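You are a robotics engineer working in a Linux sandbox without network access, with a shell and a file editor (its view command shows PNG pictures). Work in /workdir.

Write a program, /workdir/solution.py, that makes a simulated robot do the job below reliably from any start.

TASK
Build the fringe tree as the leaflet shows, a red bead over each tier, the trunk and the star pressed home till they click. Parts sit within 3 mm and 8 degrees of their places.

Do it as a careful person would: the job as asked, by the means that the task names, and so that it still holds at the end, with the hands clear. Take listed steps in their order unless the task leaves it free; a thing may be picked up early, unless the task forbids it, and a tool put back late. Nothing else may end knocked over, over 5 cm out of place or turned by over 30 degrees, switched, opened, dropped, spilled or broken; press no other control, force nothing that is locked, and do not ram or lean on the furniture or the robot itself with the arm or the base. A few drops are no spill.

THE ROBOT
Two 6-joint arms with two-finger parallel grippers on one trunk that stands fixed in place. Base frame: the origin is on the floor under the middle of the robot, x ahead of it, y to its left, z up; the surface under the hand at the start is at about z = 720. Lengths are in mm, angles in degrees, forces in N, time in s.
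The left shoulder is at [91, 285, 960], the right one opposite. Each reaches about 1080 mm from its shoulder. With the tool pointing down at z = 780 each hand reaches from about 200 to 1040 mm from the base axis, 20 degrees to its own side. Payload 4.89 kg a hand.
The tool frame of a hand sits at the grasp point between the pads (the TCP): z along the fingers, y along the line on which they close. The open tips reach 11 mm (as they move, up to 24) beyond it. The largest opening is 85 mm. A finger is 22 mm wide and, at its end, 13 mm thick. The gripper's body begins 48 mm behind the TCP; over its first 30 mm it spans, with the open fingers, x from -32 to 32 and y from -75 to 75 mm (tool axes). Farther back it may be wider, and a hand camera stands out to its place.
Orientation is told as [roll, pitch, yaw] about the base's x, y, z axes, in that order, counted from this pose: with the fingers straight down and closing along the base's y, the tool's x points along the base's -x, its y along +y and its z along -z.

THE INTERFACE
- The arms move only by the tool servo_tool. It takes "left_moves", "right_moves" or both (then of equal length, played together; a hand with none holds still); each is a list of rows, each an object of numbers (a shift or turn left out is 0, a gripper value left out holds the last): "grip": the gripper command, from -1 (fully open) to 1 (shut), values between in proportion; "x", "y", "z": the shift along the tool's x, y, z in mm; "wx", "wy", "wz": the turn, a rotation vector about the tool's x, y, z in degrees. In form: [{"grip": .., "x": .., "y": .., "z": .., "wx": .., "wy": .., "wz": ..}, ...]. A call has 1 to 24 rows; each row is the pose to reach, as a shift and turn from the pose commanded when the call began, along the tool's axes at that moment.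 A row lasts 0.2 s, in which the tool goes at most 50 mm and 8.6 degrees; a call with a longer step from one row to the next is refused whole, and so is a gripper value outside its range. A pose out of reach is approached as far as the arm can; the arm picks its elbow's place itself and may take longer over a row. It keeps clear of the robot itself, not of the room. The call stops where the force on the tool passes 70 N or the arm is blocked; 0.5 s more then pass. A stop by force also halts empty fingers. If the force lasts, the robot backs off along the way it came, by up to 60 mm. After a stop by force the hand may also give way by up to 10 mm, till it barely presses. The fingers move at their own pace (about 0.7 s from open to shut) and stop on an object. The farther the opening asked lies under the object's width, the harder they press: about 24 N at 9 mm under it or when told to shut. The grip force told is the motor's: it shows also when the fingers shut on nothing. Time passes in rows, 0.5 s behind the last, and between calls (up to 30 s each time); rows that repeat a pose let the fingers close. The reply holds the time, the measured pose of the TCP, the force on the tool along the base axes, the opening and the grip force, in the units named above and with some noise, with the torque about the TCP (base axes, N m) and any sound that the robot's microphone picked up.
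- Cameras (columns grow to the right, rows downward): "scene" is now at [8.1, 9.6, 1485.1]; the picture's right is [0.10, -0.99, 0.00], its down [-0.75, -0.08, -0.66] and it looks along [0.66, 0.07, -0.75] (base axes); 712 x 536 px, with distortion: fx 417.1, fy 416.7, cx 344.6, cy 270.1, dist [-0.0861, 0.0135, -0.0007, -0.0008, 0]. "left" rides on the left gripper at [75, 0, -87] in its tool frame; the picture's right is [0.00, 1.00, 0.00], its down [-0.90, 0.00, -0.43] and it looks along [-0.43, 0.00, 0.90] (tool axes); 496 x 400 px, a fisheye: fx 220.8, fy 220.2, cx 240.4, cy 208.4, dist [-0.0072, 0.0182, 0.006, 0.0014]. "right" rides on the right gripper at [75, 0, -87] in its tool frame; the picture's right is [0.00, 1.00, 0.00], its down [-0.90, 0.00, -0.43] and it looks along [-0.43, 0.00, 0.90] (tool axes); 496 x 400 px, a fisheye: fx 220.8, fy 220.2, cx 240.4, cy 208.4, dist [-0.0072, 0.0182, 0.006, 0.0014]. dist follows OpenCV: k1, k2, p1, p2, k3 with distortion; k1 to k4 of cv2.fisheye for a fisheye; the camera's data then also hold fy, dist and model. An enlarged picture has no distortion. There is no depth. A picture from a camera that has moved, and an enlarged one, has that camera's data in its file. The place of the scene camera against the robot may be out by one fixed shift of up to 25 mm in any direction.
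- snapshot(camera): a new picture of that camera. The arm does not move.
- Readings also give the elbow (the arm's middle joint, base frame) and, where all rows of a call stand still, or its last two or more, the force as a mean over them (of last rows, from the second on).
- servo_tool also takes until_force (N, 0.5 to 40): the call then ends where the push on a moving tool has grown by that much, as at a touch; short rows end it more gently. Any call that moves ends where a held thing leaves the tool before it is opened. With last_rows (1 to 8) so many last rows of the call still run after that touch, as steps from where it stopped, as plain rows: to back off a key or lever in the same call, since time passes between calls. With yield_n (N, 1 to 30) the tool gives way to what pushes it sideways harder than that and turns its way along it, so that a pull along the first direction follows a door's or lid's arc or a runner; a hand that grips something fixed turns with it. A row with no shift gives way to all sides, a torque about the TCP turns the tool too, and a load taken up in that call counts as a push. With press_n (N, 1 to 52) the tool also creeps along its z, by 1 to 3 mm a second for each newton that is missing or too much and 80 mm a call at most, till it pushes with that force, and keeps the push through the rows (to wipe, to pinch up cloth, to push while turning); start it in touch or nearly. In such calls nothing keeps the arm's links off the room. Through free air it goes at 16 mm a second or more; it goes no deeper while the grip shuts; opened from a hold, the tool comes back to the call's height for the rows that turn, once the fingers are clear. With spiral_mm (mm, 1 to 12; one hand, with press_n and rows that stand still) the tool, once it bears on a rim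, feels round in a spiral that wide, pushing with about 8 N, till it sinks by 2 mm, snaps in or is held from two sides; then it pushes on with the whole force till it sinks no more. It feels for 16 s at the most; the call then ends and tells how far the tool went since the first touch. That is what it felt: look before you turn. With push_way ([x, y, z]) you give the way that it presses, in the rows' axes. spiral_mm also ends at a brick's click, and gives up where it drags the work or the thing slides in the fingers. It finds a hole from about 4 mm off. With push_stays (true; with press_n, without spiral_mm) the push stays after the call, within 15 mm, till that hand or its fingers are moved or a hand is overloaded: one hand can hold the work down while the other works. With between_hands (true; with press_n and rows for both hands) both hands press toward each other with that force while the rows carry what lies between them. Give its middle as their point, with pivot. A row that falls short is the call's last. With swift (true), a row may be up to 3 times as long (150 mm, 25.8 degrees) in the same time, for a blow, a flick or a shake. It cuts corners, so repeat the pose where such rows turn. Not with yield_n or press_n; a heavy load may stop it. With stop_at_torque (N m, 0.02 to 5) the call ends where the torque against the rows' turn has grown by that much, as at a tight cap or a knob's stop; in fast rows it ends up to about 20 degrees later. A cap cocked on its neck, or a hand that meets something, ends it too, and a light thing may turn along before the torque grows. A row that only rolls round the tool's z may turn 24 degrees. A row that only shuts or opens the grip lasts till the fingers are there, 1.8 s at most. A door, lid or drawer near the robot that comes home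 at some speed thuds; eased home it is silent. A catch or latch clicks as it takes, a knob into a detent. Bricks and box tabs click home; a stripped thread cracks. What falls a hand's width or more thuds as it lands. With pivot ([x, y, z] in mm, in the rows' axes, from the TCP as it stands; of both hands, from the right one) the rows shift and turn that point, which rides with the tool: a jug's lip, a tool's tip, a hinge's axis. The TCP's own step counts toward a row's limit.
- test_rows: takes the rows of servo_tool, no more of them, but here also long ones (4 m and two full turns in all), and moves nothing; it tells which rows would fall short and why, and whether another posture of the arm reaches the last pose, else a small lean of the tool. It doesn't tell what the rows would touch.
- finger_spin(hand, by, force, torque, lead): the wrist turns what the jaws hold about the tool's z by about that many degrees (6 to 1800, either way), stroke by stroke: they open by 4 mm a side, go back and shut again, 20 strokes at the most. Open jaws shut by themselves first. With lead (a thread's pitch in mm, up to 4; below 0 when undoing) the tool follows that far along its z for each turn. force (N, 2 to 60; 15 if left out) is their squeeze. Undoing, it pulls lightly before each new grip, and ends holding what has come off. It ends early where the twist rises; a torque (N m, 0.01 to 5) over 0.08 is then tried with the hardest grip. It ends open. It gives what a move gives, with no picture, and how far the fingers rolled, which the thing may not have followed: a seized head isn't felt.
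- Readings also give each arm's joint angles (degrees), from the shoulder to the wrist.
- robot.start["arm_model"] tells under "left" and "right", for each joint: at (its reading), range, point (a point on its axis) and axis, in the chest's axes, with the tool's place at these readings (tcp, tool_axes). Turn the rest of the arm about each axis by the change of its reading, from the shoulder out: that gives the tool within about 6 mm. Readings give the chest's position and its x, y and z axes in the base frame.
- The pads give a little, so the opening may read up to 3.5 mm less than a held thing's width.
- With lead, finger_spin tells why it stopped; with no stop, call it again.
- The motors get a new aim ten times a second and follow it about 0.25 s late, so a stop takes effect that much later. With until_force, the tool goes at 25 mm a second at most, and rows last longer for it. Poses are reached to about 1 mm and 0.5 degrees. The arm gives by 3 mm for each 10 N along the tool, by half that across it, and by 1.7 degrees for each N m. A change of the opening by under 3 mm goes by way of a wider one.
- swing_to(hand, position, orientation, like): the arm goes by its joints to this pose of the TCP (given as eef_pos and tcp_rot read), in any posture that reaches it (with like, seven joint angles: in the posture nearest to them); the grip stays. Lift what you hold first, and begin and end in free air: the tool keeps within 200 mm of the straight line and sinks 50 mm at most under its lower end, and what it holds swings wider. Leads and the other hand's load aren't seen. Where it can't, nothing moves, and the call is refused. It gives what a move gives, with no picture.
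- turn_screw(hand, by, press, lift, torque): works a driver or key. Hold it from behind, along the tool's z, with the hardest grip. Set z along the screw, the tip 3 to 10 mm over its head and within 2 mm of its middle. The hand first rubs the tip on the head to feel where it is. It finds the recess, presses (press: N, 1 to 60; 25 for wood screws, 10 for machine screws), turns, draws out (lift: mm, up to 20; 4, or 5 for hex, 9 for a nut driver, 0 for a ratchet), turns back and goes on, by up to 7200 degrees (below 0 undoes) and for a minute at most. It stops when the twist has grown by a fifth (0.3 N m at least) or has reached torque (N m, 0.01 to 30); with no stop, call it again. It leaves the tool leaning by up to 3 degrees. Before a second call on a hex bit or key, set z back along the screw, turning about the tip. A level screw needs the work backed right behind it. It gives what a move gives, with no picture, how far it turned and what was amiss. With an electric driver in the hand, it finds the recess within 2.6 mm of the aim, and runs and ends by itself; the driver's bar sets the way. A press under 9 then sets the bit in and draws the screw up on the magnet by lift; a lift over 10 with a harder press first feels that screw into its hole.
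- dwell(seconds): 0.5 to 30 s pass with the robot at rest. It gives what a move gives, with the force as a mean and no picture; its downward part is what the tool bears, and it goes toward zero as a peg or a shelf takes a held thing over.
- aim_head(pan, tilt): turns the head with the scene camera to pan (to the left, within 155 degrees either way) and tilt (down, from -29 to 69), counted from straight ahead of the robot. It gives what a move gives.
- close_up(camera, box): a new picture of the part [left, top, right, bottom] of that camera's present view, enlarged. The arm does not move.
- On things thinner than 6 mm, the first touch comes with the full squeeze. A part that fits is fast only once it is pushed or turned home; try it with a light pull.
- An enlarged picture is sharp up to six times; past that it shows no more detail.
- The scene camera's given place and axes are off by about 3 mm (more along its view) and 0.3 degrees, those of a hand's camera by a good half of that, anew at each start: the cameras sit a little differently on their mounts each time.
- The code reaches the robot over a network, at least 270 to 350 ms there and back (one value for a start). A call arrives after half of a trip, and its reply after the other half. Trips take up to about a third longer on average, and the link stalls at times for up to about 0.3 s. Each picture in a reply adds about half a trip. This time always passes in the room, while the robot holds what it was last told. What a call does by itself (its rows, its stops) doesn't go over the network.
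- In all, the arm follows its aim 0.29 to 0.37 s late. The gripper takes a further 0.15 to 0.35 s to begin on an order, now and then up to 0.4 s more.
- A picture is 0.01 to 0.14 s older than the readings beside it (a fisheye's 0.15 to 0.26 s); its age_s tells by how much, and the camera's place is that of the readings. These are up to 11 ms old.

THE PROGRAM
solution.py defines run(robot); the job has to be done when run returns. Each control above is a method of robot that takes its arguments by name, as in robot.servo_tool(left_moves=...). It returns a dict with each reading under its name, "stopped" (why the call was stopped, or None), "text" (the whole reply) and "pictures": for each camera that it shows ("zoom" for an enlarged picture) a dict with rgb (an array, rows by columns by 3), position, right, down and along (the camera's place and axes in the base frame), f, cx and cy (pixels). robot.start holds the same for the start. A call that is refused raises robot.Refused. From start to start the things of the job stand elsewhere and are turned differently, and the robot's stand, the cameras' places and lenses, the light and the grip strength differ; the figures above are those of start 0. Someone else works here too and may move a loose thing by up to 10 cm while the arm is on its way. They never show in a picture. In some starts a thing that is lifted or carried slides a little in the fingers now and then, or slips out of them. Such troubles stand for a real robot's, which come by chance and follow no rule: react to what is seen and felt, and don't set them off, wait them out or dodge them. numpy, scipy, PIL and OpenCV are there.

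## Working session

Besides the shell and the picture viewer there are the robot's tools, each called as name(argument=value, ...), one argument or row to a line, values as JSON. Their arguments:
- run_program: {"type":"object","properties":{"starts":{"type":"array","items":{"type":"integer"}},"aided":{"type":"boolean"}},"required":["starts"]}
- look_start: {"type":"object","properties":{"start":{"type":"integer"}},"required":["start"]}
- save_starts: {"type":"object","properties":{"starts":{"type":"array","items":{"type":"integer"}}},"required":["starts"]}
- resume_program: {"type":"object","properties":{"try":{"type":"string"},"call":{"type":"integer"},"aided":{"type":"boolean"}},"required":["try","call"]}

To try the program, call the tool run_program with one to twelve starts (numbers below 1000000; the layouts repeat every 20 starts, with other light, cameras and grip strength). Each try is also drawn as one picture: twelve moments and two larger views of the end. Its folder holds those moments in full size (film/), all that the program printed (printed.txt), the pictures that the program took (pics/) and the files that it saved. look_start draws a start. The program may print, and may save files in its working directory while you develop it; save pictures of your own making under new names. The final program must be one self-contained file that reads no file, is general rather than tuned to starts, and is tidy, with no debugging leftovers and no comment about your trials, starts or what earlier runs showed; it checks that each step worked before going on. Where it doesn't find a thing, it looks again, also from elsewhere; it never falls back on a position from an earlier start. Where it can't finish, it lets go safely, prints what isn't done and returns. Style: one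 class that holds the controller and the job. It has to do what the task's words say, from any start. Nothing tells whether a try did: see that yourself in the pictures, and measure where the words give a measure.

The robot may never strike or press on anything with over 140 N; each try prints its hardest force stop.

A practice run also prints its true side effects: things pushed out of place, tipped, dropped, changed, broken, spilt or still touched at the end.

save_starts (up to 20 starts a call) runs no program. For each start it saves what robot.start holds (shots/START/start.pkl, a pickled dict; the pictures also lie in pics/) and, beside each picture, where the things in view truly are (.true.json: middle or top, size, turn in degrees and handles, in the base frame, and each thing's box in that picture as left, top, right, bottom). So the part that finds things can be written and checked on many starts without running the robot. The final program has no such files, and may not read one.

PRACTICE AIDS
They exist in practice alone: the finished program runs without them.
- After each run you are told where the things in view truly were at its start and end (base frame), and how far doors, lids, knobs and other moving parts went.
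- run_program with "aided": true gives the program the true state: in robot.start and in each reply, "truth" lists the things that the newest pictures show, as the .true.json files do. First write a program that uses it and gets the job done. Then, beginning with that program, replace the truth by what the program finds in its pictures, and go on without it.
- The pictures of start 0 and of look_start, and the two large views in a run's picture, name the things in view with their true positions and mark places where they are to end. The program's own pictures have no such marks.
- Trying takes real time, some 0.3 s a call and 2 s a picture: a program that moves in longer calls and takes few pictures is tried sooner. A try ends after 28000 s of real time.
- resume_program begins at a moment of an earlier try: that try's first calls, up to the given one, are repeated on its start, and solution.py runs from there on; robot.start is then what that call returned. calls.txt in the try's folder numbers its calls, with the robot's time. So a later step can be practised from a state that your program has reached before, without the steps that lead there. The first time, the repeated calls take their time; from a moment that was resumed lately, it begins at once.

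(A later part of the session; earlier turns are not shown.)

```bash
cd /workdir && sed -n 520,1100p core.py
```

```text
    def best_shift(self, view, spots, normals, colours, reach):
        """The shift in the picture, within reach pixels, that lays an outline best on its colours."""
        step = max(1.5, reach / 45)
        line = np.arange(-int(reach / step), int(reach / step) + 1) * step
        shifts = np.stack(np.meshgrid(line, line), axis=-1).reshape(-1, 1, 2)
        score = -np.linalg.norm(shifts[:, 0], axis=1) / reach * .05
        for colour in set(colours):
            image = self.unlike(view['tones'], np.array(COLOURS[colour]))
            chosen = np.flatnonzero(colours == colour)[::max(1, len(spots) // 120)]
            outside, inside = (self.sample(image, shifts + spots[chosen] + normals[chosen] * depth)
                               for depth in (step + 1, -step - 1))
            score += (outside - inside - .3 * inside).mean(axis=1) / len(set(colours))
        return shifts[score.argmax(), 0]

    def edges(self, view, spots, normals, colours, reach):
        """How far along each normal the part's edge lies, and whether there is one."""
        steps = np.arange(-reach - 4, reach + 4.1, .5)
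        pixels = spots[:, None] + normals[:, None] * steps[:, None]
        tones = self.sample(view['tones'], pixels)
        foreign = np.zeros(tones.shape[:2], np.float32)
        for colour in set(colours):
            chosen = colours == colour
            inner = tones[chosen][:, (steps > -5) & (steps < -1)].reshape(-1, 3)
            like = self.unlike(inner, np.array(COLOURS[colour])) < .8
            shade = np.median(inner[like], axis=0) if like.mean() > .15 else np.array(COLOURS[colour])
            foreign[chosen] = self.unlike(tones[chosen], shade)
        smooth = ndimage.uniform_filter1d(foreign, 5, axis=1)
        rise = smooth[:, 8:] - smooth[:, :-8]
        at = (rise[:, 4:-4] - .15 * np.abs(steps[8:-8]) / reach).argmax(axis=1) + 8
        rows = np.arange(len(spots))
        found = (rise[rows, at - 4] > .2) & (smooth[rows, at - 6] < .65)
        rgb = self.sample(view['rgb'].astype(np.float32), pixels)[rows[:, None], at[:, None] + np.arange(-6, 7)]
        slope = np.diff((rgb * (rgb[:, -1:] - rgb[:, :1])).sum(axis=2), axis=1).clip(0) ** 2 + 1e-9
        return steps[at] + (slope * np.arange(-2.75, 3, .5)).sum(axis=1) / slope.sum(axis=1), found

    def fit(self, view, name, place, axes, slack, reach=5., span=(-99, 999)):
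        """Fits a part to its outline in a picture, starting within reach mm of it.

        The slack tells how far the part may be from the guess along and about its own axes.
        Two more unknowns let the outlines of wood and of fringe look a little fat or lean.
        Returns the place, the axes and the share of the outline that was confirmed.
        """
        slack = np.r_[slack, .12, 1.5]
        change = np.zeros(8)

        def posed(values):
            return place + axes @ values[:3], axes @ turned(values[3:6])

        def pixels(points, values):
            origin, frame = posed(values)
            return self.project(view, origin + points @ frame.T)

        for stage, width in enumerate((0, 10, 6, 4, 3, 3)):
            points, normals, colours = self.outline(view, self.shape(name), *posed(change), span)
            if len(points) < 8:
                return place, axes, 0.
            fringe = colours == 'green'
            scale = view['f'] / np.linalg.norm(place + axes @ points.mean(axis=0) - view['place'])
            spots = pixels(points, change)
            slopes = np.column_stack([((pixels(points, change + step) - spots) * normals).sum(axis=1) / .01
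                                      for step in np.eye(8)[:6] * .01] + [scale * ~fringe, scale * fringe])
            spots = spots + normals * (slopes[:, 6:] @ change[6:])[:, None]
            noise = np.hypot(.5, scale * np.where(fringe, 1., .1))
            if stage == 0:
                offsets = normals @ self.best_shift(view, spots, normals, colours, max(reach * scale, 3))
                found = np.ones(len(points), bool)
                slopes[:, 3:] = 0
                noise = noise + 2
            else:
                offsets, found = self.edges(view, spots, normals, colours, width * np.clip(scale / 2, .4, 1))
            step = np.zeros(8)
            for spread in (width + 2, width / 2 + 1, 2, 1.5) if stage else (1e3,):
                weight = found / noise ** 2 / (1 + ((offsets - slopes @ step) / (spread * noise)) ** 2) ** 2
                weight = weight / max(1, len(points) / 20)
                step = np.linalg.solve(slopes.T @ (slopes * weight[:, None]) + np.diag(slack ** -2),
                                       slopes.T @ (weight * offsets) - change / slack ** 2)
            change = change + step
        near = found & (np.abs(offsets) < 2.5 * noise)
        return (*posed(change), float(np.mean([near[colours == colour].mean() for colour in set(colours)])))

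    # ------------------------------------------------------------------ the table

    def bare_table(self, view):
        """The mask of the smooth grey surface."""
        tones = cv2.GaussianBlur(view['tones'], (0, 0), .7)
        centre = np.zeros(tones.shape[:2], np.uint8)
        corners = np.array([[x, y, self.table] for x, y in ((330, -300), (330, 300), (700, 300), (700, -300))])
        centre = cv2.fillConvexPoly(centre, self.project(view, corners).astype(np.int32), 1) > 0
        level = tones[..., 2] - np.median(tones[..., 2][centre])
        slope = np.hypot(cv2.Sobel(level, cv2.CV_32F, 1, 0), cv2.Sobel(level, cv2.CV_32F, 0, 1)) / 8
        smooth = (slope < .03) & (np.linalg.norm(tones[..., :2], axis=2) < .18) & (level < .5)
        labels = ndimage.label(ndimage.binary_opening(smooth, np.ones((3, 3))))[0]
        counts = np.bincount(labels[centre], minlength=2)
        counts[0] = 0
        return np.isin(labels, np.flatnonzero(counts > .1 * counts.max()))

    def blobs(self, view, mask, table, height):
        """Patches of a colour on the table: their outline at a height, width across the view, and near end."""
        for contour in cv2.findContours(mask.astype(np.uint8), cv2.RETR_EXTERNAL, cv2.CHAIN_APPROX_NONE)[0]:
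            if len(contour) < 7:
                continue
            points = self.ground(view, contour[:, 0], self.table + height)
            middle = points.mean(axis=0)
            if not 150 < middle[0] < 1080 or abs(middle[1]) > 800:
                continue
            patch = cv2.fillConvexPoly(np.zeros(mask.shape, np.uint8), cv2.convexHull(contour), 1)
            ring = cv2.dilate(patch, np.ones((21, 21))) > cv2.dilate(patch, np.ones((9, 9)))
            away = unit((middle - view['place']) * [1, 1, 0])
            along, across = (points - middle) @ away, (points - middle) @ np.cross(UP, away)
            pixel = np.linalg.norm(middle - view['place']) / view['f']
            yield {'points': points, 'away': away, 'width': np.ptp(across) + pixel, 'length': np.ptp(along) + pixel,
                   'near': middle + away * along.min() + np.cross(UP, away) * (across.min() + across.max()) / 2,
                   'middle': middle, 'free': table[ring].mean(), 'solid': mask[patch > 0].mean()}

    def read_table(self, view):
        """Finds the stand and the loose parts in a picture of the whole table."""
        red, blue = view['tones'][..., 0], view['tones'][..., 1]
        table = self.bare_table(view)
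        level = np.eye(3)
        things, stands = [], []

        def add(name, place, axes=level):
            things.append({'name': name, 'place': place, 'axes': axes})

        for blob in self.blobs(view, (red > .22) & (blue < -.1) & (blue > -.8), table, 25):
            if 95 < blob['width'] < 165 and blob['free'] > .3 and not self.stack:
                guess = np.r_[(blob['near'] + blob['away'] * 55)[:2], self.table + STAND_TOP]
                stands.append(self.fit(view, 'stand', guess, level, (50, 50, .1, .1, .1, .1), 40))
        if stands and max(stand[2] for stand in stands) > .5:
            self.stand = max(stands, key=lambda stand: stand[2])[0]
        for blob in self.blobs(view, (red < -.14) & (blue < -.14), table, 2):
            if 42 < blob['width'] < 160 and blob['free'] > .3 and blob['solid'] > .6:
                name = min(TIERS, key=lambda name: abs(1.87 * TIERS[name][0] - blob['width']))
                radius, height = TIERS[name]
                guess = np.r_[(blob['near'] + blob['away'] * radius)[:2], self.table + height - HUB]
                add(name, self.fit(view, name, guess, level, (30, 30, .1, .1, .1, .1), 8)[0])
        for blob in self.blobs(view, (red > .62) & (blue > -.45), table, BEAD / 2):
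            if 11 < blob['width'] < 30 and blob['length'] < 42 and blob['free'] > .25:
                add('bead', blob['middle'] - UP * BEAD / 2)
        for blob in self.blobs(view, (blue < -.75) & (red > 0) & (red < .45), table, HOLDER_TOP + 28):
            if 14 < blob['width'] < 80 and blob['length'] > 30 and blob['free'] > .01:
                add('star', blob['middle'] - UP * 28)
        trunks = []
        for blob in self.blobs(view, (red > .25) & (blue < -.1) & (blue > -.8), table, HOLDER_TOP):
            if 10 < blob['width'] < 32 and blob['length'] > 30 and blob['free'] > .1 and not self.trunk:
                guess = blob['near'] + blob['away'] * 9 - UP * FOOT
                near = self.zoom('scene', guess + UP * 90, 90)
                trunks.append(self.fit(near, 'trunk', guess, level, (20, 20, .1, .1, .1, .1), 10, (FOOT, TRUNK)))
        if trunks and max(trunk[2] for trunk in trunks) > .35:
            add('trunk', max(trunks, key=lambda trunk: trunk[2])[0])
        return things, table

    def survey(self):
        """Maps the table with both arms out of the way."""
        self.park()
        view = self.snapshot('scene')
        self.things, table = self.read_table(view)
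        if self.trunk:
            self.things = [thing for thing in self.things if np.linalg.norm((thing['place'] - self.stand)[:2]) > 70]
        trunk, star = self.loose('trunk'), self.loose('star')
        if trunk and star:
            self.holder = np.linspace(trunk[0]['place'], star[0]['place'], 3)
        if star and len(self.holder):
            along = self.holder[0] - self.holder[-1]
            star[0]['axes'] = turned(UP * np.degrees(np.arctan2(-along[0], along[1])))
        self.map_unknown(view, table)

    def map_unknown(self, view, table):
        """Keeps, on a 10 mm grid, the distance to whatever is neither bare table nor a part of the kit."""
        known = table.astype(np.uint8)
        for x, y, radius, top in self.obstacles()[3:]:
            post = lathe((radius + 18, self.table), (radius + 18, top + 8)) + [x, y, 0]
            cv2.fillConvexPoly(known, cv2.convexHull(self.project(view, post).astype(np.int32)), 1)
        x, y = np.mgrid[0:1300:10, -1000:1000:10]
        cells = self.project(view, np.column_stack([x.ravel(), y.ravel(), np.full(x.size, self.table)]))
        free = self.sample(known, cells.reshape(*x.shape, 2)) > 0
        past_edge = (np.cumsum(free, axis=1) == 0) & (y < 0) & free.any(axis=1, keepdims=True)
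        taken = ndimage.binary_opening(~free & ~past_edge & (x > 400) | (x > 1150), np.ones((4, 4)))
        self.unknown = ndimage.distance_transform_edt(~taken) * 10

    def loose(self, name):
        return [thing for thing in self.things if thing['name'] == name]

    # ------------------------------------------------------------------ calibration

    def calibrate(self, hand):
        """Finds how a hand camera sits on its mount, by measuring the stand from several sides."""
        self.use(hand)
        stand = self.stand

        def stance(azimuth, lean, distance, ahead=0.):
            axes = leaning(azimuth, lean)
            return stand - axes @ (CAMERA_PLACE + distance * (CAMERA_AXES[2] - ahead * CAMERA_AXES[1])), axes

        heading = np.degrees(self.heading(hand, stand - self.arms[hand]['base']))
        side = -HANDS[hand]
        readings = []
        for turn, lean, distance, ahead in ((50, 50, 330, .3), (50, 50, 190, 0), (110, 0, 200, .15), (190, 25, 190, 0)):
            options = [stance(heading + side * (turn + extra), lean, distance + further, ahead)
                       for further in (0, 60, 130) for extra in (0, -20, 20, 40, 60)]
            options = [pose for pose in options if self.clearance(hand, *pose) > 25]
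            if not options:
                continue
            self.travel(*options[0], opening=85)
            view = self.zoom(hand, stand, 100 if not readings else 70)
            place, _, share = self.fit(view, 'stand', stand, np.eye(3), (50, 50, 30, .01, .01, .01), 45)
            if share < .6:
                raise RuntimeError('the %s camera does not find the stand' % hand)
            readings.append((view, place))
            stand = place
        if len(readings) < 3:
            raise RuntimeError('the %s arm cannot look round the stand' % hand)
        rows, values = [np.diag([1e-3] * 3 + [1 / 3] * 3 + [1 / .25] * 3 + [1 / .003])], [np.zeros(10)]
        for view, place in readings:
            ray = place - view['place']
            weight = (np.eye(3) - .8 * np.outer(unit(ray), unit(ray))) / .15
            turning = np.radians(np.cross(view['axes'], ray)).T
            rows.append(weight @ np.column_stack([np.eye(3), -view['axes'].T, -turning, ray]))
            values.append(weight @ (place - stand))
        rows, values = np.vstack(rows), np.concatenate(values)
        solution = np.linalg.lstsq(rows, values, rcond=None)[0]
        self.residual = rows @ solution - values
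        if np.abs(self.residual).max() > 8:
            raise RuntimeError('the stand moved while the %s camera measured it' % hand)
        self.mount_error[hand] += solution[3:9]
        self.stand = stand + solution[:3]
        self.table = self.stand[2] - STAND_TOP

    def align_scene(self):
        """Shifts the scene camera so that it sees the stand where the hand measured it."""
        self.park()
        view = self.zoom('scene', self.stand, 100)
        place, _, share = self.fit(view, 'stand', self.stand, np.eye(3), (50, 50, 50, .01, .01, .01), 45)
        if share < .6 or np.linalg.norm(self.mount_error['scene'][:3] + self.stand - place) > 45:
            raise RuntimeError('the scene camera does not see the stand where the hand did')
        self.mount_error['scene'][:3] += self.stand - place

    # ------------------------------------------------------------------ picking up

    @staticmethod
    def grasp_pose(name, place, axes):
        """The tool's pose that sets the lower corner of the pads on a part's axis."""
        width, height = GRASPS[name]
        tool = axes @ leaning(0)
        return place + axes[:, 2] * height - tool @ [-11, 0, fingertip(width)], tool

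    def hover_pose(self, name, place, axes):
        """Where the hand stops to look at a part before it goes for it."""
        origin, tool = self.grasp_pose(name, place, axes)
        back, rise = (70, 90) if name == 'trunk' else (25, 110)
        return origin - axes[:, 0] * back + UP * rise, tool

    def plan_pick(self, things):
        """Chooses a part, an arm and the side from which it comes."""
        options = []
        for thing, hand in itertools.product(things, HANDS):
            for spin in (0, 180) if thing['name'] == 'star' else range(0, 360, 10):
                axes = thing['axes'] @ turned(UP * spin)
                place, tool = self.grasp_pose(thing['name'], thing['place'], axes)
                hover = self.hover_pose(thing['name'], thing['place'], axes)
                ease = min(self.skeleton(hand, *pose)[1] for pose in ((place, tool), hover))
                if ease <= 0:
                    continue
                gap = min(self.clearance(hand, place, tool, thing), self.clearance(hand, *hover, thing) - 15)
                across = HANDS[hand] * (self.stand[1] - place[1])
                winding = abs(self.winding(hand, place, tool) - self.winding(hand, *self.pose(hand)))
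                if gap > 2:
                    score = min(gap, 28) + 15 * ease + 4 * (hand == self.hand) - .04 * winding - .04 * max(across, 0)
                    options.append((score, thing, hand, axes))
        if not options:
            raise RuntimeError('no arm can get at the %s' % things[0]['name'])
        return max(options, key=lambda option: option[0])[1:]

    def locate(self, thing, axes, reach):
        """Measures a loose part with the hand camera; returns its axes."""
        name, place = thing['name'], thing['place']
        size, centre, span = self.framing(name)
        view = self.zoom(self.hand, place + axes[:, 2] * centre, size + reach)
        slack = (40, 40, .3, .3, .3, 15 if name == 'star' else .01)
        place, axes, share = self.fit(view, name, place, axes, slack, reach, span)
        if share < .5:
            raise RuntimeError('the %s is not where it was' % name)
        thing['place'] = place
        return axes

    @staticmethod
    def framing(name):
        """The half size and the middle of what a hand camera should take in of a part, and the heights to fit."""
        if name in TIERS:
            return TIERS[name][0] * .8, 0, (-99, 99)
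        return {'bead': (14, 7, (-99, 99)), 'star': (32, 35, (-99, 99)), 'trunk': (35, 80, (FOOT, 138))}[name]

    def pick(self, name):
        if not self.loose(name):
            raise RuntimeError('no %s is to be seen' % name)
        thing, hand, axes = self.plan_pick(self.loose(name))
        self.use(hand)
        width = GRASPS[name][0]
        self.travel(*self.hover_pose(name, thing['place'], axes), opening=width + 18)
        axes = self.locate(thing, axes, 30)
        place, tool = self.grasp_pose(name, thing['place'], axes)
        self.move(place + (UP * 15 - axes[:, 0] * 35 if name == 'trunk' else UP * (45 if name == 'star' else 22)), tool)
        axes = self.locate(thing, axes, 6)
        place, tool = self.grasp_pose(name, thing['place'], axes)
        if self.move(place, tool, 20, until_force=5) and np.linalg.norm(self.pose()[0] - place) > 3:
            raise RuntimeError('the fingers met something on their way to the %s' % name)
        self.settle(place, tool, 1)
        self.set_opening(SHUT)
        if not width - 4.5 < self.opening() < width + 2.5:
            raise RuntimeError('the fingers missed the %s' % name)
        self.things = [other for other in self.things if other is not thing]
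        self.hold(name, thing['place'], axes)
        rise = {'trunk': FOOT + 6, 'star': 16}.get(name, 0)
        if rise:
            self.move(self.pose()[0] + UP * rise, tool, 25)

    def hold(self, name, place, axes):
        origin, tool = self.pose()
        self.held = (name, tool.T @ (place - origin), tool.T @ axes)

    def load(self):
        """The pose of the held part."""
        origin, tool = self.pose()
        return origin + tool @ self.held[1], tool @ self.held[2]

    def carrying(self, place, axes):
        """The tool's pose that gives the held part a pose."""
        tool = axes @ self.held[2].T
        return place - tool @ self.held[1], tool

    def inspect(self, view):
        """Measures how the part lies in the fingers."""
        name = self.held[0]
        slack = (4, .5, 1.5, .5, 5, .5 if name == 'star' else .01)
        span = (-99, 999) if name != 'trunk' else (0, SHOULDER)
        place, axes, share = self.fit(view, name, *self.load(), slack, 7, span)
        if share < .35:
            raise RuntimeError('the %s is not seen in the fingers' % name)
        self.hold(name, place, axes)

    # ------------------------------------------------------------------ building

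    def plan_approach(self, top, seat, back):
        """The level axes in which the held part comes to the tree: at ease, clear and with little turning.

        The trunk and the star come from the side, where the scene camera sees how they are held.
        """
        hand, options = self.hand, []
        eye = self.lenses['scene']['position']
        for azimuth in range(0, 360, 10):
            axes = turned(UP * azimuth)
            poses = [self.carrying(place, axes) for place in (top - axes[:, 0] * back, top, seat)]
            ease = min(self.skeleton(hand, *pose)[1] for pose in poses)
            if ease > 0:
                gap = min(self.clearance(hand, *poses[0]), self.clearance(hand, *poses[2], target=True) + 12)
                score = min(gap, 20) + 20 * ease
                score -= .02 * abs(self.winding(hand, *poses[0]) - self.winding(hand, *self.pose()))
                if self.held[0] in ('trunk', 'star'):
                    arm, sight = self.skeleton(hand, *poses[1])[0][len(HAND_BODY):], unit(top - eye)
                    hidden = np.linalg.norm(np.cross(arm[:, :3] - eye, sight), axis=1).min() < 95
                    score -= 40 * abs(axes[:2, 0] @ unit(sight[:2])) + 40 * hidden
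                options.append((score, azimuth))
        if not options:
            raise RuntimeError('the %s arm cannot reach the tree' % hand)
        return turned(UP * max(options)[1])

    def on_trunk(self, height):
        return self.trunk[0] + self.trunk[1][:, 2] * height

    def find_tip(self, reach):
        """Measures the top of the trunk with the hand camera."""
        view = self.zoom(self.hand, self.on_trunk(TRUNK - 15), 30 + reach)
        place, axes, share = self.fit(view, 'treetop', *self.trunk, (30, 30, .4, .3, .3, .01), reach, (TRUNK - 74, TRUNK))
        if share < .45:
            raise RuntimeError('the top of the trunk is not where it was')
        self.trunk = (place, axes)
        self.stand = np.r_[place[:2], self.stand[2]]

    def side_view(self, point, half, name, place, axes):
        """An enlarged scene picture, shifted so that it shows a known thing where that was measured."""
        view = self.zoom('scene', point, half)
        found, _, share = self.fit(view, name, place, axes, (20, 20, .1, .01, .01, .01), 6)
        if share < .3:
            raise RuntimeError('the scene camera does not see the %s' % name)
        return dict(view, place=view['place'] + place - found)

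    def lower(self, place, axes, speed, force):
        """Lowers the held part till it meets a force; returns how far short of the place it is."""
        self.move(*self.carrying(place, axes), speed, until_force=force)
        return self.load()[0][2] - place[2]

    def press(self, force, **options):
        """Presses the held part straight down."""
        way = self.pose()[1].T @ -UP
        self.play([self.pose()] * 8, press_n=force, push_way=[float(value) for value in way], **options)

    def let_go(self):
        name = self.held[0]
        self.held = None
        self.set_opening(GRASPS[name][0] + 16)
        place, tool = self.pose()
        self.move(place - tool[:, 2] * 70, speed=100)

    def push_home(self, mouth, depth, axes):
        """Leads the held part into or onto its mate and presses it till it clicks."""
        name = self.held[0]
        self.move(*self.carrying(mouth + UP * 3, axes), 30)
        self.settle(*self.carrying(mouth + UP * 3, axes))
        self.clicked = False
        if self.lower(mouth - UP * 6, axes, 8, 5) > 3:
            self.press(8, spiral_mm=4)
        if not self.clicked and self.load()[0][2] < mouth[2] - 3:
            self.lower(mouth - UP * (depth + 2), axes, 10, 7)
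            for force in (12, 20, 30):
                if not self.clicked:
                    self.press(force)
        if not self.clicked:
            self.move(*self.carrying(mouth + UP * 20, axes), 25)
            raise RuntimeError('the %s did not click home' % name)
        self.press(10)

    def plant_trunk(self):
        axes = self.plan_approach(self.stand + UP * 25, self.stand - UP * FOOT, 60)
        self.travel(*self.carrying(self.stand + UP * 25 - axes[:, 0] * 60, axes))
        view = self.zoom(self.hand, self.stand, 85)
        stand, _, share = self.fit(view, 'stand', self.stand, np.eye(3), (40, 40, .2, .01, .01, .01), 25)
        if share < .4:
            raise RuntimeError('the stand is not where it was')
        self.stand = stand
        self.move(*self.carrying(stand + UP * 20, axes), 80)
        self.inspect(self.side_view(stand + UP * 85, 125, 'stand', stand, np.eye(3)))
        self.push_home(stand, FOOT, axes)
        self.trunk = (stand - UP * FOOT, np.eye(3))
        self.let_go()

    def thread(self):
        """Leads a tier or a bead down the trunk to the top of the stack."""
        name = self.held[0]
        radius, skirt = (TIERS[name][0], TIERS[name][1] - HUB) if name in TIERS else (20, 0)
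        seat = COLLAR_TOP + self.stack
        over, back = TRUNK + skirt + 18, 60 + radius * .75
        axes = self.plan_approach(self.on_trunk(over), self.on_trunk(seat), back)
        self.travel(*self.carrying(self.on_trunk(over) - axes[:, 0] * back, axes))
        size, centre, _ = self.framing(name)
        self.inspect(self.zoom(self.hand, self.load()[0] + UP * centre, size + 8))
        self.find_tip(10)
        way = [self.pose()] + [self.carrying(self.on_trunk(height), axes) for height in (over, TRUNK + 4)]
        self.play(self.line(*way[:2], 100) + self.line(*way[1:], 60) + way[-1:])
        self.settle(*way[-1])
        self.lower(self.on_trunk(SHOULDER + 3), axes, 12, 4)
        self.lower(self.on_trunk(SHOULDER - 6), axes, 8, 6)
        self.lower(self.on_trunk(seat + 5), axes, 25, 8)
        short = self.lower(self.on_trunk(seat - 5), axes, 7, 4) - 5
        if abs(short) > 4.5:
            raise RuntimeError('the %s did not reach its seat' % name)
        self.stack += HUB if name in TIERS else BEAD
        self.let_go()

    def crown(self):
        axes = self.plan_approach(self.on_trunk(TRUNK + 18), self.on_trunk(SHOULDER), 85)
        self.travel(*self.carrying(self.on_trunk(TRUNK + 18) - axes[:, 0] * 85, axes))
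        self.find_tip(10)
        self.move(*self.carrying(self.on_trunk(TRUNK + 18), axes), 80)
        self.inspect(self.side_view(self.on_trunk(TRUNK + 25), 60, 'treetop', *self.trunk))
        self.push_home(self.on_trunk(TRUNK), TRUNK - SHOULDER, axes)
        self.let_go()

    def mount(self, name):
        if not self.held:
            self.pick(name)
        {'trunk': self.plant_trunk, 'star': self.crown}.get(name, self.thread)()

    def prepare(self):
        for hand in HANDS:
            self.hand = hand
            self.park()
        self.call('aim_head', pan=0, tilt=49)
        self.survey()
        for hand in HANDS:
            self.calibrate(hand)
        self.align_scene()
        self.survey()

    def build(self):
        self.prepare()
        for name in ('trunk', *itertools.chain(*((tier, 'bead') for tier in TIERS)), 'star'):
            for attempt in range(3):
                try:
                    self.mount(name)
                    self.done.append(name)
                    break
                except RuntimeError as trouble:
                    print(trouble)
                    if attempt == 2:
                        raise
                    self.survey()
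        self.park()


def run(robot):
    FringeTree(robot).build()
```

```bash
cd /workdir && cat dev.py lg.sh stats.py fits.py; ls; ls runs
```

```text
# ---------------------------------------------------------------- development wrapper
import pickle, sys, traceback, re, time as _time
_log = open('log.txt', 'w', buffering=1)
_NM = {'spacer bead': 'bead', 'tree trunk': 'trunk', 'wooden star': 'star', 'tree stand': 'stand'}
SAVE_FITS = True


def _r(v, n=1):
    return np.round(np.asarray(v, float), n).tolist()


def _origin(t, name):
    c = np.array(t['centre'], float)
    lo, hi = t['foot_top_z']
    if name == 'stand':
        return np.r_[c[:2], hi]
    if name in TIERS:
        return np.r_[c[:2], hi - HUB]
    return np.r_[c[:2], lo]


class Dev(FringeTree):
    count = 0
    nfit = 0
    nzoom = -1
    depth = 0

    def log(self, *a):
        print('%4d %6.1f' % (self.count, self.state.get('time', 0)), ' ' * self.depth, *a, file=_log)

    def call(self, control, **arguments):
        self.count += 1
        reply = super().call(control, **arguments)
        h = self.hand
        extra = [l for l in reply['text'].split('\n') if not re.match(r'(time|left_|right_|chest|head|truth)', l) and l.strip()]
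        opts = {k: v for k, v in arguments.items() if not k.endswith('_moves') and k != 'push_way'}
        n = len(arguments.get(h + '_moves', []))
        if control == 'servo_tool':
            self.log('  servo', h[0], n, opts or '', _r(self.state[h + '_eef_pos']), 'F', _r(self.state[h + '_ft_force']),
                     'w', self.state[h + '_gripper_width'], self.state[h + '_finger_force'], re.sub(r'stopped in row (\d+) \(\w+ hand\): the force on the tool changed.*', r'TOUCH \1', '|'.join(extra))[:400])
        elif control not in ('close_up', 'snapshot'):
            self.log('  ', control, opts, '|'.join(extra)[:400])
        return reply

    def zoom(self, camera, *a):
        view = super().zoom(camera, *a)
        self.nzoom += 1
        return dict(view, index=self.nzoom, camera=camera)

    def fit(self, view, name, place, axes, *a):
        p, ax, share = super().fit(view, name, place, axes, *a)
        if 'index' not in view:
            return p, ax, share
        self.nfit += 1
        msg = ''
        truth = self.state.get('truth')
        shape, given = self.shape(name), name
        name = 'trunk' if name == 'treetop' else name
        t = None
        if truth:
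            truth = truth['things'] if isinstance(truth, dict) else truth
            c = [t for t in truth if _NM.get(t['name'], t['name'].replace(' fringe', '')) == name]
            if c:
                t = min(c, key=lambda t: np.linalg.norm(_origin(t, name) - p))
                msg = 'ERR %s ttilt %s' % (_r(p - _origin(t, name)), t['tilt'])
        caller = sys._getframe(1).f_code.co_name
        self.log('FIT', self.nfit, caller, name, _r(p), 'moved', _r(axes.T @ (p - place)), 'turn', _r(turn_of(axes.T @ ax)), 'share %.2f' % share, msg)
        with open('fits.pkl', 'ab') as f:
            pickle.dump(dict(view={k: v for k, v in view.items() if k not in ('rgb', 'tones')}, grey=self.grey[view['camera']], n=self.nfit, call=self.count,
                             caller=caller, shape=shape, args=(given, place, axes, *a), out=(p, ax, share), truth=t, origin=None if t is None else _origin(t, name), table=self.table), f)
        return p, ax, share


def _trace(name):
    inner = getattr(FringeTree, name)

    def method(self, *a, **k):
        self.log(name, *[x for x in a if isinstance(x, (str, int, float))])
        self.depth += 1
        try:
            out = inner(self, *a, **k)
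        except Exception as e:
            self.log('!!', name, repr(e))
            raise
        finally:
            self.depth -= 1
        if name == 'survey':
            self.log('things', [(t['name'], _r(t['place'], 0)) for t in self.things], 'stand', None if self.stand is None else _r(self.stand))
        if name in ('calibrate', 'align_scene'):
            self.log('mount', {c: _r(e, 2) for c, e in self.mount_error.items()}, 'stand', _r(self.stand, 2), 'res', _r(getattr(self, 'residual', [0])[10:]))
        if name == 'plan_pick':
            self.log('->', out[0]['name'], _r(out[0]['place']), out[1], 'az %.0f' % azimuth_of(out[2]))
        if name in ('inspect', 'pick') and self.held:
            self.log('held', _r(self.held[1]), 'tilt %.1f' % tilt_of(self.load()[1]))
        if name in ('lower', 'press'):
            self.log('->', out if not isinstance(out, float) else round(out, 2), 'load', _r(self.load()[0]) if self.held else None)
        return out
    setattr(Dev, name, method)


for _n in ('survey calibrate align_scene plan_pick pick inspect find_tip lower press push_home let_go plant_trunk thread crown park').split():
    if hasattr(FringeTree, _n):
        _trace(_n)


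def run(robot):
    job = Dev(robot)
    try:
        job.build()
    except Exception:
        job.log(traceback.format_exc())
        print(traceback.format_exc()[-300:])
    job.log('END', _time.process_time())
#!/bin/bash
# lg.sh dir from to
sed -E 's/(left|right) joints allow a turn about the tool.s z of: \[[^]]*\]\|?//g' $1/log.txt | grep -v '^ *File\|\^\^\|~~~' | awk -v a=${2:-0} -v b=${3:-99999} '($1+0>=a && $1+0<=b)' | cut -c1-${W:-300}
import sys,glob,collections
from fits import *
G=collections.defaultdict(list)
for pat in sys.argv[1:]:
  for d in sorted(glob.glob('runs/'+pat+'_start*')):
    for r in records(d):
        nm=r['args'][0]; nm='tier' if 'tier' in nm else nm
        e=r['out'][0]-r['origin'] if r['origin'] is not None else np.zeros(3)
        G[r['caller'],nm].append((np.hypot(*e[:2]),e[2],r['out'][2],tilt_of(r['out'][1]),d[5:].replace('start',''),r['n']))
for k,v in sorted(G.items()):
    a=np.array([x[:4] for x in v]); w=v[a[:,0].argmax()]; l=v[a[:,2].argmin()]
    print('%-12s %-8s n=%3d xy med %.1f p90 %.1f max %.1f (%s:%d) | z %.1f..%.1f..%.1f | share min %.2f (%s:%d) p10 %.2f | tilt med %.1f max %.1f'%(*k,len(v),np.median(a[:,0]),np.percentile(a[:,0],90),w[0],w[4],w[5],a[:,1].min(),np.median(a[:,1]),a[:,1].max(),l[2],l[4],l[5],np.percentile(a[:,2],10),np.median(a[:,3]),a[:,3].max()))
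import pickle,glob,cv2,sys,numpy as np
from PIL import Image
from core import *
J=FringeTree.__new__(FringeTree)
def records(d):
    out=[]; zs=sorted(glob.glob(d+'/pics/*_zoom.png'))
    try: f=open(d+'/fits.pkl','rb')
    except FileNotFoundError: return out
    while True:
        try: r=pickle.load(f)
        except EOFError: break
        r['dir']=d; r['file']=zs[r['view']['index']] if r['view']['index']<len(zs) else None; out.append(r)
    return out
def view(r):
    v=dict(r['view']); v['rgb']=np.array(Image.open(r['file']).convert('RGB')); v['tones']=(J.tones(v)-r['grey']).astype('f4'); return v
def draw(r,out=None,w=400):
    v=view(r); p,ax,share=out or r['out']; a=r['args']; span=a[5] if len(a)>5 else (-99,999)
    im=v['rgb'].copy(); pts=J.outline(v,r.get('shape') or SHAPES[a[0]],p,ax,span)[0]
    for u in (J.project(v,p+pts@ax.T) if len(pts) else []): cv2.circle(im,tuple(int(round(x*4)) for x in u),3,(0,255,255),-1,cv2.LINE_AA,2)
    im=cv2.resize(im,(w,w*im.shape[0]//im.shape[1]),interpolation=cv2.INTER_AREA)
    cv2.putText(im,'%s #%d %s %.2f'%(r['dir'].split('/')[-1].replace('start',''),r['n'],a[0],share),(4,14),0,.45,(255,0,255),1,cv2.LINE_AA)
    o=np.zeros((w,w,3),'u1'); o[:im.shape[0]]=im[:w]; return o
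def sheet(ims,cols=4,out='/tmp/a.png'):
    ims=list(ims); ims+= [ims[0]*0]*(-len(ims)%cols)
    Image.fromarray(np.vstack([np.hstack(ims[i:i+cols]) for i in range(0,len(ims),cols)])).save(out)
if __name__=='__main__':
    ims=[]
    for a in sys.argv[1:]:
        d,ns=a.split(':'); R={r['n']:r for r in records('runs/'+d.replace('_','_start'))}
        ims+=[draw(R[int(n)]) for n in ns.split(',')]
    sheet(ims,min(4,len(ims)))
an.py
base.py
core.py
dev.py
exp.py
fits.py
lg.sh
mont.py
pics
runs
seg.py
shots
solution.py
start0
stats.py
t2.py
t3.py
t4.py
t5.py
t6.py
t_survey.py
tr.py
002_start0
003_start0
004_start0
005_start0
006_start0
007_start0
007_start1
007_start10
007_start12
007_start16
007_start17
007_start18
007_start2
007_start3
007_start5
007_start7
007_start9
008_start0
008_start1
008_start2
009_start0
009_start1
010_start0
010_start1
010_start2
011_start0
011_start1
011_start2
011_start3
012_start0
012_start1
012_start2
012_start4
012_start5
013_start1
013_start10
013_start11
013_start12
013_start13
013_start14
013_start15
013_start5
013_start6
013_start7
013_start8
013_start9
```

```bash
cd /workdir && python stats.py 013; for s in 8 9 11 12; do echo == $s; grep -n '!!' runs/013_start$s/log.txt | cut -c1-200; done; ls runs/013_start8
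```

```text
align_scene  stand    n= 12 xy med 13.3 p90 19.3 max 20.1 (013_8:10) | z -17.4..-13.3..-7.2 | share min 0.98 (013_13:11) p10 0.99 | tilt med 0.0 max 0.0
calibrate    stand    n= 96 xy med 1.8 p90 3.4 max 4.9 (013_10:6) | z -6.1..-1.4..3.4 | share min 0.95 (013_11:7) p10 0.98 | tilt med 0.0 max 0.0
find_tip     treetop  n=124 xy med 1.0 p90 2.0 max 2.8 (013_1:59) | z 0.1..0.6..1.0 | share min 0.59 (013_15:59) p10 0.80 | tilt med 0.2 max 0.7
inspect      bead     n= 54 xy med 0.7 p90 1.4 max 2.0 (013_11:39) | z -0.8..0.9..2.4 | share min 0.59 (013_11:31) p10 0.86 | tilt med 2.0 max 4.6
inspect      star     n= 10 xy med 1.0 p90 1.6 max 2.3 (013_11:63) | z 0.8..2.3..4.2 | share min 0.84 (013_1:61) p10 0.85 | tilt med 0.4 max 3.0
inspect      tier     n= 60 xy med 0.8 p90 1.4 max 1.9 (013_7:37) | z -1.1..0.7..1.9 | share min 0.41 (013_7:53) p10 0.48 | tilt med 1.3 max 2.2
inspect      trunk    n= 12 xy med 0.8 p90 1.7 max 1.8 (013_9:16) | z 0.5..1.4..2.2 | share min 0.94 (013_5:19) p10 0.95 | tilt med 0.2 max 0.7
locate       bead     n=113 xy med 0.7 p90 1.4 max 162.5 (013_9:57) | z -97.3..0.6..4.1 | share min 0.00 (013_9:57) p10 0.77 | tilt med 0.0 max 0.2
locate       star     n= 20 xy med 1.1 p90 1.7 max 2.0 (013_9:63) | z 0.4..0.6..1.0 | share min 0.77 (013_11:59) p10 0.82 | tilt med 0.1 max 0.3
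locate       tier     n=114 xy med 0.8 p90 1.5 max 2.0 (013_7:36) | z 0.1..0.7..1.1 | share min 0.90 (013_9:50) p10 0.94 | tilt med 0.1 max 0.1
locate       trunk    n= 24 xy med 0.8 p90 1.2 max 4.5 (013_6:14) | z 0.1..0.7..1.1 | share min 0.70 (013_6:14) p10 0.77 | tilt med 0.1 max 0.3
plant_trunk  stand    n= 12 xy med 1.1 p90 1.4 max 1.6 (013_1:14) | z 0.0..0.6..1.0 | share min 0.78 (013_5:17) p10 0.79 | tilt med 0.0 max 0.0
read_table   trunk    n= 35 xy med 13.3 p90 452.9 max 502.7 (013_5:1) | z -0.0..0.0..1.1 | share min 0.01 (013_5:2) p10 0.03 | tilt med 0.1 max 0.2
side_view    stand    n= 12 xy med 1.1 p90 1.4 max 1.5 (013_1:15) | z 0.0..0.6..1.0 | share min 0.91 (013_5:18) p10 0.93 | tilt med 0.0 max 0.0
side_view    treetop  n= 10 xy med 2.1 p90 3.4 max 4.4 (013_10:61) | z 0.3..0.6..1.0 | share min 0.72 (013_6:62) p10 0.73 | tilt med 0.4 max 0.6
== 8
130:  75  174.3   !! thread RuntimeError('the bead slipped out of the fingers')
140:  79  185.8   !! pick RuntimeError('the bead is not where it was')
150:  83  197.9   !! pick RuntimeError('the bead is not where it was')
== 9
416: 228  496.3   !! thread RuntimeError('the smallest tier did not reach its seat')
444: 241  527.6   !! thread RuntimeError('the smallest tier did not reach its seat')
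480: 258  568.2   !! pick RuntimeError('the bead is not where it was')
== 11
412: 224  485.1   !! thread RuntimeError('the smallest tier did not reach its seat')
== 12
114:  66  142.7   !! thread RuntimeError('the largest tier did not reach its seat')
271: 149  335.4   !! thread RuntimeError('the medium tier slipped out of the fingers')
463: 250  546.8   !! pick RuntimeError('no bead is to be seen')
469: 252  552.4   !! pick RuntimeError('no bead is to be seen')
474: 253  552.4   !! pick RuntimeError('no bead is to be seen')
calls.txt
film
film.png
fits.pkl
log.txt
pics
printed.txt
solution.py
```

```bash
cd /workdir && W=220 ./lg.sh runs/013_start8 62 80; echo; W=220 ./lg.sh runs/013_start9 212 260
```

```text
  62  140.9      servo r 14 {'until_force': 8} [595.9, 61.2, 894.6] F [-0.7, -0.2, -1.1] w 25.4 24.9 
  63  144.5      servo r 13 {'until_force': 8} [595.8, 61.5, 836.8] F [2.1, -1.9, -0.1] w 25.4 25.0 
  63  144.5   -> 0.11 load [595.6, 72.4, 811.2]
  63  144.5   lower 7 4
  64  146.6      servo r 9 {'until_force': 4} [595.7, 60.8, 832.7] F [0.1, 0.1, 0.3] w 25.4 24.4 TOUCH 6
  64  146.6   -> 6.03 load [595.5, 71.8, 807.1]
  64  146.6   let_go
  65  148.4      servo r 1  [595.1, 61.0, 832.6] F [0.3, 0.3, -0.3] w 41.3 0.0 
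  66  150.4      servo r 5  [595.4, 6.8, 875.9] F [0.3, -0.5, 0.1] w 41.3 0.0 
  66  150.4  pick bead
  66  150.4   plan_pick
  66  150.4   -> bead [443.4, 257.4, 720.1] left az 90
  66  150.4   park
  67  157.7      servo r 19  [602.5, -567.9, 1203.8] F [-0.6, 0.4, -0.3] w 41.3 0.1 
  68  162.0     servo l 14  [442.0, 294.8, 855.4] F [0.3, -0.4, -0.3] w 38.9 0.0 
  69  162.0   FIT 21 locate bead [444.5, 253.6, 720.1] moved [3.8, 1.1, -0.0] turn [0.0, -0.0, -0.0] share 0.91 ERR [0.5, -0.4, 0.1] ttilt 0
  70  164.7     servo l 5  [444.0, 262.8, 767.6] F [0.5, 0.5, -0.2] w 38.9 0.1 
  71  164.7   FIT 22 locate bead [444.0, 253.7, 720.2] moved [-0.1, -0.5, 0.1] turn [0.0, -0.1, -0.0] share 0.95 ERR [-0.0, -0.3, 0.2] ttilt 0
  72  167.9     servo l 7 {'until_force': 5} [446.0, 266.3, 743.8] F [-0.6, -0.2, -0.4] w 38.9 0.0 
  73  169.3     servo l 2  [444.6, 265.1, 744.7] F [0.5, 0.1, 0.1] w 38.9 0.0 
  74  170.9     servo l 1  [444.3, 265.2, 744.7] F [-0.3, -0.2, 0.9] w 20.6 24.4 
  74  170.9  held [-11.4, 0.5, 24.5] tilt 0.2
  74  170.9  thread
  75  174.3     servo l 15  [543.5, 206.6, 917.8] F [0.2, 1.9, 0.0] w 0.0 19.6 stopped in row 11 (left hand): the held thing left the tool; the commanded pose is now the measured one
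  75  174.3   !! thread RuntimeError('the bead slipped out of the fingers')
  75  174.3  survey
  75  174.3   park
  76  178.6      servo l 14  [598.5, 570.0, 1198.1] F [-0.7, -0.1, 0.2] w 0.0 19.5 
  77  178.6  things [('medium tier', [584.0, -84.0, 748.0]), ('large tier', [613.0, 238.0, 752.0]), ('small tier', [716.0, 405.0, 744.0]), ('smallest tier', [799.0, -375.0, 741.0]), ('bead', [475.0, 73.0, 720.0]), ('bead
  77  178.6  pick bead
  77  178.6   plan_pick
  77  178.6   -> bead [469.8, 470.0, 720.1] left az 130
  78  185.8     servo l 12  [447.6, 500.2, 855.8] F [-0.1, -1.4, -0.3] w 38.9 0.0 
  79  185.8   FIT 23 locate bead [467.0, 460.4, 720.1] moved [5.6, -8.3, 0.0] turn [-0.0, -0.0, -0.0] share 0.38 ERR [-1.0, -0.6, 4.1] ttilt 90
  79  185.8   !! pick RuntimeError('the bead is not where it was')
  79  185.8  survey
  79  185.8   park
  80  190.7      servo l 14  [600.2, 568.4, 1200.6] F [0.8, 0.1, 0.5] w 38.9 0.0 

 212  468.2     servo r 18  [304.1, -161.9, 878.2] F [-0.4, 0.7, -0.5] w 43.2 0.1 
 213  468.2   FIT 49 locate smallest tier [283.2, -132.3, 741.7] moved [-0.3, -1.4, -0.0] turn [0.0, -0.0, 0.0] share 1.00 ERR [0.2, -1.3, 0.7] ttilt 0
 214  471.2     servo r 5  [288.4, -139.5, 791.4] F [-0.3, 0.0, 0.1] w 43.2 0.2 
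 215  471.2   FIT 50 locate smallest tier [283.5, -132.2, 741.7] moved [-0.1, -0.3, 0.0] turn [0.0, -0.0, -0.0] share 0.90 ERR [0.5, -1.2, 0.7] ttilt 0
 216  474.2     servo r 7 {'until_force': 5} [292.2, -140.4, 768.9] F [0.2, 0.3, 0.7] w 43.2 0.0 
 217  475.5     servo r 2  [292.3, -140.4, 769.0] F [-0.3, -0.4, -0.4] w 43.2 0.0 
 218  476.9     servo r 2  [291.2, -140.4, 767.6] F [0.2, -0.3, -0.1] w 43.2 0.1 
 219  478.6     servo r 1  [291.5, -140.4, 767.9] F [0.0, -1.3, 2.0] w 25.8 42.3 
 219  478.6  held [-12.6, -1.0, 25.6] tilt 0.0
 219  478.6  thread
 220  484.2     servo r 20  [587.0, 26.6, 1019.8] F [-0.1, -0.2, -1.0] w 25.8 42.5 
 221  484.2   inspect
 221  484.2    FIT 51 inspect smallest tier [579.6, 35.1, 993.9] moved [-0.1, -0.7, 0.2] turn [0.0, 1.0, 0.0] share 0.47 ERR [0.6, -0.9, 0.9] ttilt 1
 221  484.2   held [-12.6, -0.3, 25.3] tilt 0.9
 221  484.2   find_tip 10
 222  484.2    FIT 52 find_tip trunk [524.8, 98.5, 742.6] moved [0.9, -0.5, 0.0] turn [0.1, -0.3, -0.0] share 0.78 ERR [0.8, -1.5, 0.6] ttilt 0
 223  488.3     servo r 9  [531.2, 88.9, 983.7] F [-0.4, -0.3, -0.1] w 24.4 43.1 
 224  489.6     servo r 2  [532.7, 90.0, 984.0] F [-1.1, 0.6, 0.4] w 24.4 42.7 
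 224  489.6   lower 12 4
 225  491.5      servo r 6 {'until_force': 4} [532.8, 90.7, 979.8] F [0.2, -0.5, -0.3] w 24.4 42.3 TOUCH 4
 225  491.5   -> 6.9 load [525.1, 99.3, 954.0]
 225  491.5   lower 8 6
 226  493.1      servo r 11 {'until_force': 6} [532.8, 91.0, 978.7] F [0.8, -1.0, -1.3] w 24.4 42.5 TOUCH 4
 226  493.1   -> 14.78 load [525.2, 99.6, 952.9]
 226  493.1   lower 25 8
 227  494.8      servo r 8 {'until_force': 8} [532.6, 90.1, 971.0] F [0.7, -1.0, 0.6] w 24.4 42.9 TOUCH 4
 227  494.8   -> 25.66 load [525.0, 99.0, 945.2]
 227  494.8   lower 7 4
 228  496.3      servo r 14 {'until_force': 4} [532.7, 90.0, 970.9] F [0.7, -1.2, 2.0] w 24.4 42.6 TOUCH 3
 228  496.3   -> 35.58 load [525.1, 98.9, 945.2]
 228  496.3   !! thread RuntimeError('the smallest tier did not reach its seat')
 228  496.3  survey
 228  496.3   park
 229  501.2      servo r 17  [653.0, -205.5, 1125.9] F [-0.3, 0.5, 0.0] w 24.4 42.8 
 230  505.5      servo r 17  [600.8, -568.7, 1197.7] F [-0.5, 0.2, -1.2] w 24.4 43.1 
 231  505.5  things [('bead', [337.0, 305.0, 721.0]), ('bead', [682.0, 136.0, 721.0]), ('star', [519.0, -190.0, 751.0])] stand [524.8, 98.5, 766.7]
 231  505.5  thread
 232  511.2     servo r 15  [586.0, -218.4, 1101.1] F [0.1, 0.2, 0.0] w 24.4 42.4 
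 233  515.0     servo r 14  [508.0, 3.7, 1017.6] F [-0.6, 0.6, -0.2] w 24.1 43.3 
 234  515.0   inspect
 234  515.0    FIT 53 inspect smallest tier [510.7, 16.6, 992.9] moved [1.5, -0.5, 1.1] turn [0.0, 2.1, -0.0] share 0.59 ERR [-0.3, -1.4, -1.1] ttilt 3
 234  515.0   held [-10.7, 0.2, 25.8] tilt 2.1
 234  515.0   find_tip 10
 235  515.0    FIT 54 find_tip trunk [523.8, 100.2, 742.6] moved [-1.0, 1.7, -0.0] turn [0.2, 0.2, 0.0] share 0.89 ERR [-0.2, 0.2, 0.6] ttilt 0
 236  519.0     servo r 9  [519.1, 87.0, 982.0] F [-0.2, 1.1, 0.4] w 24.1 43.4 
 237  520.4     servo r 2  [521.1, 85.9, 982.4] F [0.2, -0.1, -0.5] w 24.1 43.2 
 237  520.4   lower 12 4
 238  522.5      servo r 6 {'until_force': 4} [522.2, 85.5, 972.4] F [-0.8, -0.2, 0.6] w 24.1 43.3 
 238  522.5   -> 1.17 load [524.9, 99.3, 948.2]
 238  522.5   lower 8 6
 239  524.7      servo r 8 {'until_force': 6} [521.9, 86.1, 968.3] F [-0.3, -0.5, 0.9] w 24.1 42.9 TOUCH 7
 239  524.7   -> 6.13 load [524.7, 100.0, 944.2]
 239  524.7   lower 25 8
 240  526.2      servo r 6 {'until_force': 8} [521.7, 86.1, 968.1] F [0.2, -0.4, 0.2] w 24.1 43.1 TOUCH 3
 240  526.2   -> 24.48 load [524.6, 100.1, 944.0]
 240  526.2   lower 7 4
 241  527.6      servo r 13 {'until_force': 4} [521.9, 85.9, 968.0] F [-1.0, 0.0, 0.9] w 24.1 42.8 TOUCH 3
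 241  527.6   -> 34.25 load [524.8, 99.6, 943.8]
 241  527.6   !! thread RuntimeError('the smallest tier did not reach its seat')
 241  527.6  survey
 241  527.6   park
 242  532.6      servo r 18  [613.6, -201.4, 1128.5] F [0.2, 0.1, 0.0] w 24.1 42.8 
 243  537.0      servo r 17  [603.8, -571.8, 1198.7] F [0.1, 0.4, -0.4] w 24.1 42.9 
 244  537.0  things [('bead', [337.0, 305.0, 721.0]), ('bead', [682.0, 135.0, 721.0]), ('star', [519.0, -190.0, 751.0])] stand [523.8, 100.2, 766.7]
 244  537.0  thread
 245  542.5     servo r 15  [586.7, -216.1, 1096.2] F [0.0, -0.7, 0.5] w 24.1 42.3 
 246  546.2     servo r 14  [508.0, 4.0, 1021.0] F [-0.6, -0.5, -0.5] w 24.1 42.7 
 247  546.2   inspect
 247  546.2    FIT 55 inspect smallest tier [510.8, 17.7, 997.3] moved [-0.2, -0.0, 0.4] turn [-0.0, 0.1, -0.0] share 0.68 ERR [-0.2, -1.3, 1.3] ttilt 1
 247  546.2   held [-10.6, 0.3, 25.5] tilt 0.2
 247  546.2   find_tip 10
 248  546.2    FIT 56 find_tip trunk [524.0, 100.0, 742.6] moved [0.2, -0.2, 0.0] turn [0.0, -0.0, 0.0] share 0.95 ERR [-0.0, -0.0, 0.6] ttilt 0
 249  550.3     servo r 9  [521.5, 84.3, 981.4] F [-0.8, -0.6, -0.1] w 24.1 43.3 
 250  551.6     servo r 2  [521.7, 85.4, 981.5] F [0.5, 0.3, -1.1] w 24.1 42.9 
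 250  551.6   lower 12 4
 251  553.8      servo r 6 {'until_force': 4} [521.4, 85.6, 971.8] F [0.2, -0.1, 0.0] w 24.1 42.7 
 251  553.8   -> 0.93 load [524.1, 99.3, 948.0]
 251  553.8   lower 8 6
 252  555.9      servo r 8 {'until_force': 6} [521.6, 85.8, 967.8] F [-0.1, 0.0, -0.3] w 24.1 42.7 TOUCH 6
 252  555.9   -> 5.96 load [524.4, 99.5, 944.0]
 252  555.9   lower 25 8
 253  558.0      servo r 6 {'until_force': 8} [521.2, 85.8, 943.4] F [-1.0, 0.6, 0.2] w 24.1 42.1 
 253  558.0   -> -0.06 load [524.0, 99.3, 919.5]
 253  558.0   lower 7 4
 254  560.3      servo r 9 {'until_force': 4} [520.7, 84.5, 939.4] F [-0.3, -0.1, 1.0] w 24.1 42.9 TOUCH 7
 254  560.3   -> 6.06 load [523.5, 98.2, 915.6]
 254  560.3   let_go
 255  561.8      servo r 1  [520.7, 84.5, 939.4] F [0.3, -0.6, -0.2] w 41.2 0.1 
 256  563.8      servo r 5  [511.8, 30.6, 981.2] F [0.3, 0.6, 0.6] w 41.2 0.0 
 256  563.8  pick bead
 256  563.8   plan_pick
 256  563.8   -> bead [681.9, 134.9, 720.7] right az -60
 257  568.2     servo r 12  [698.8, 104.1, 857.6] F [-0.4, 0.3, 0.2] w 38.9 0.1 
 258  568.2   FIT 57 locate bead [681.9, 134.9, 720.7] moved [0.0, 0.0, 0.0] turn [0.0, 0.0, 0.0] share 0.00 ERR [158.9, 33.9, -97.3] ttilt 0
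 258  568.2   !! pick RuntimeError('the bead is not where it was')
 258  568.2  survey
 258  568.2   park
 259  574.9      servo r 22  [599.3, -570.8, 1199.1] F [-0.4, 0.1, 0.6] w 38.9 0.0 
 260  574.9  things [('bead', [337.0, 305.0, 721.0]), ('star', [519.0, -190.0, 751.0])] stand [524.0, 100.0, 766.7]
 260  574.9  pick bead
 260  574.9   plan_pick
 260  574.9   -> bead [337.0, 304.5, 720.7] left az 70
 260  574.9   park
```

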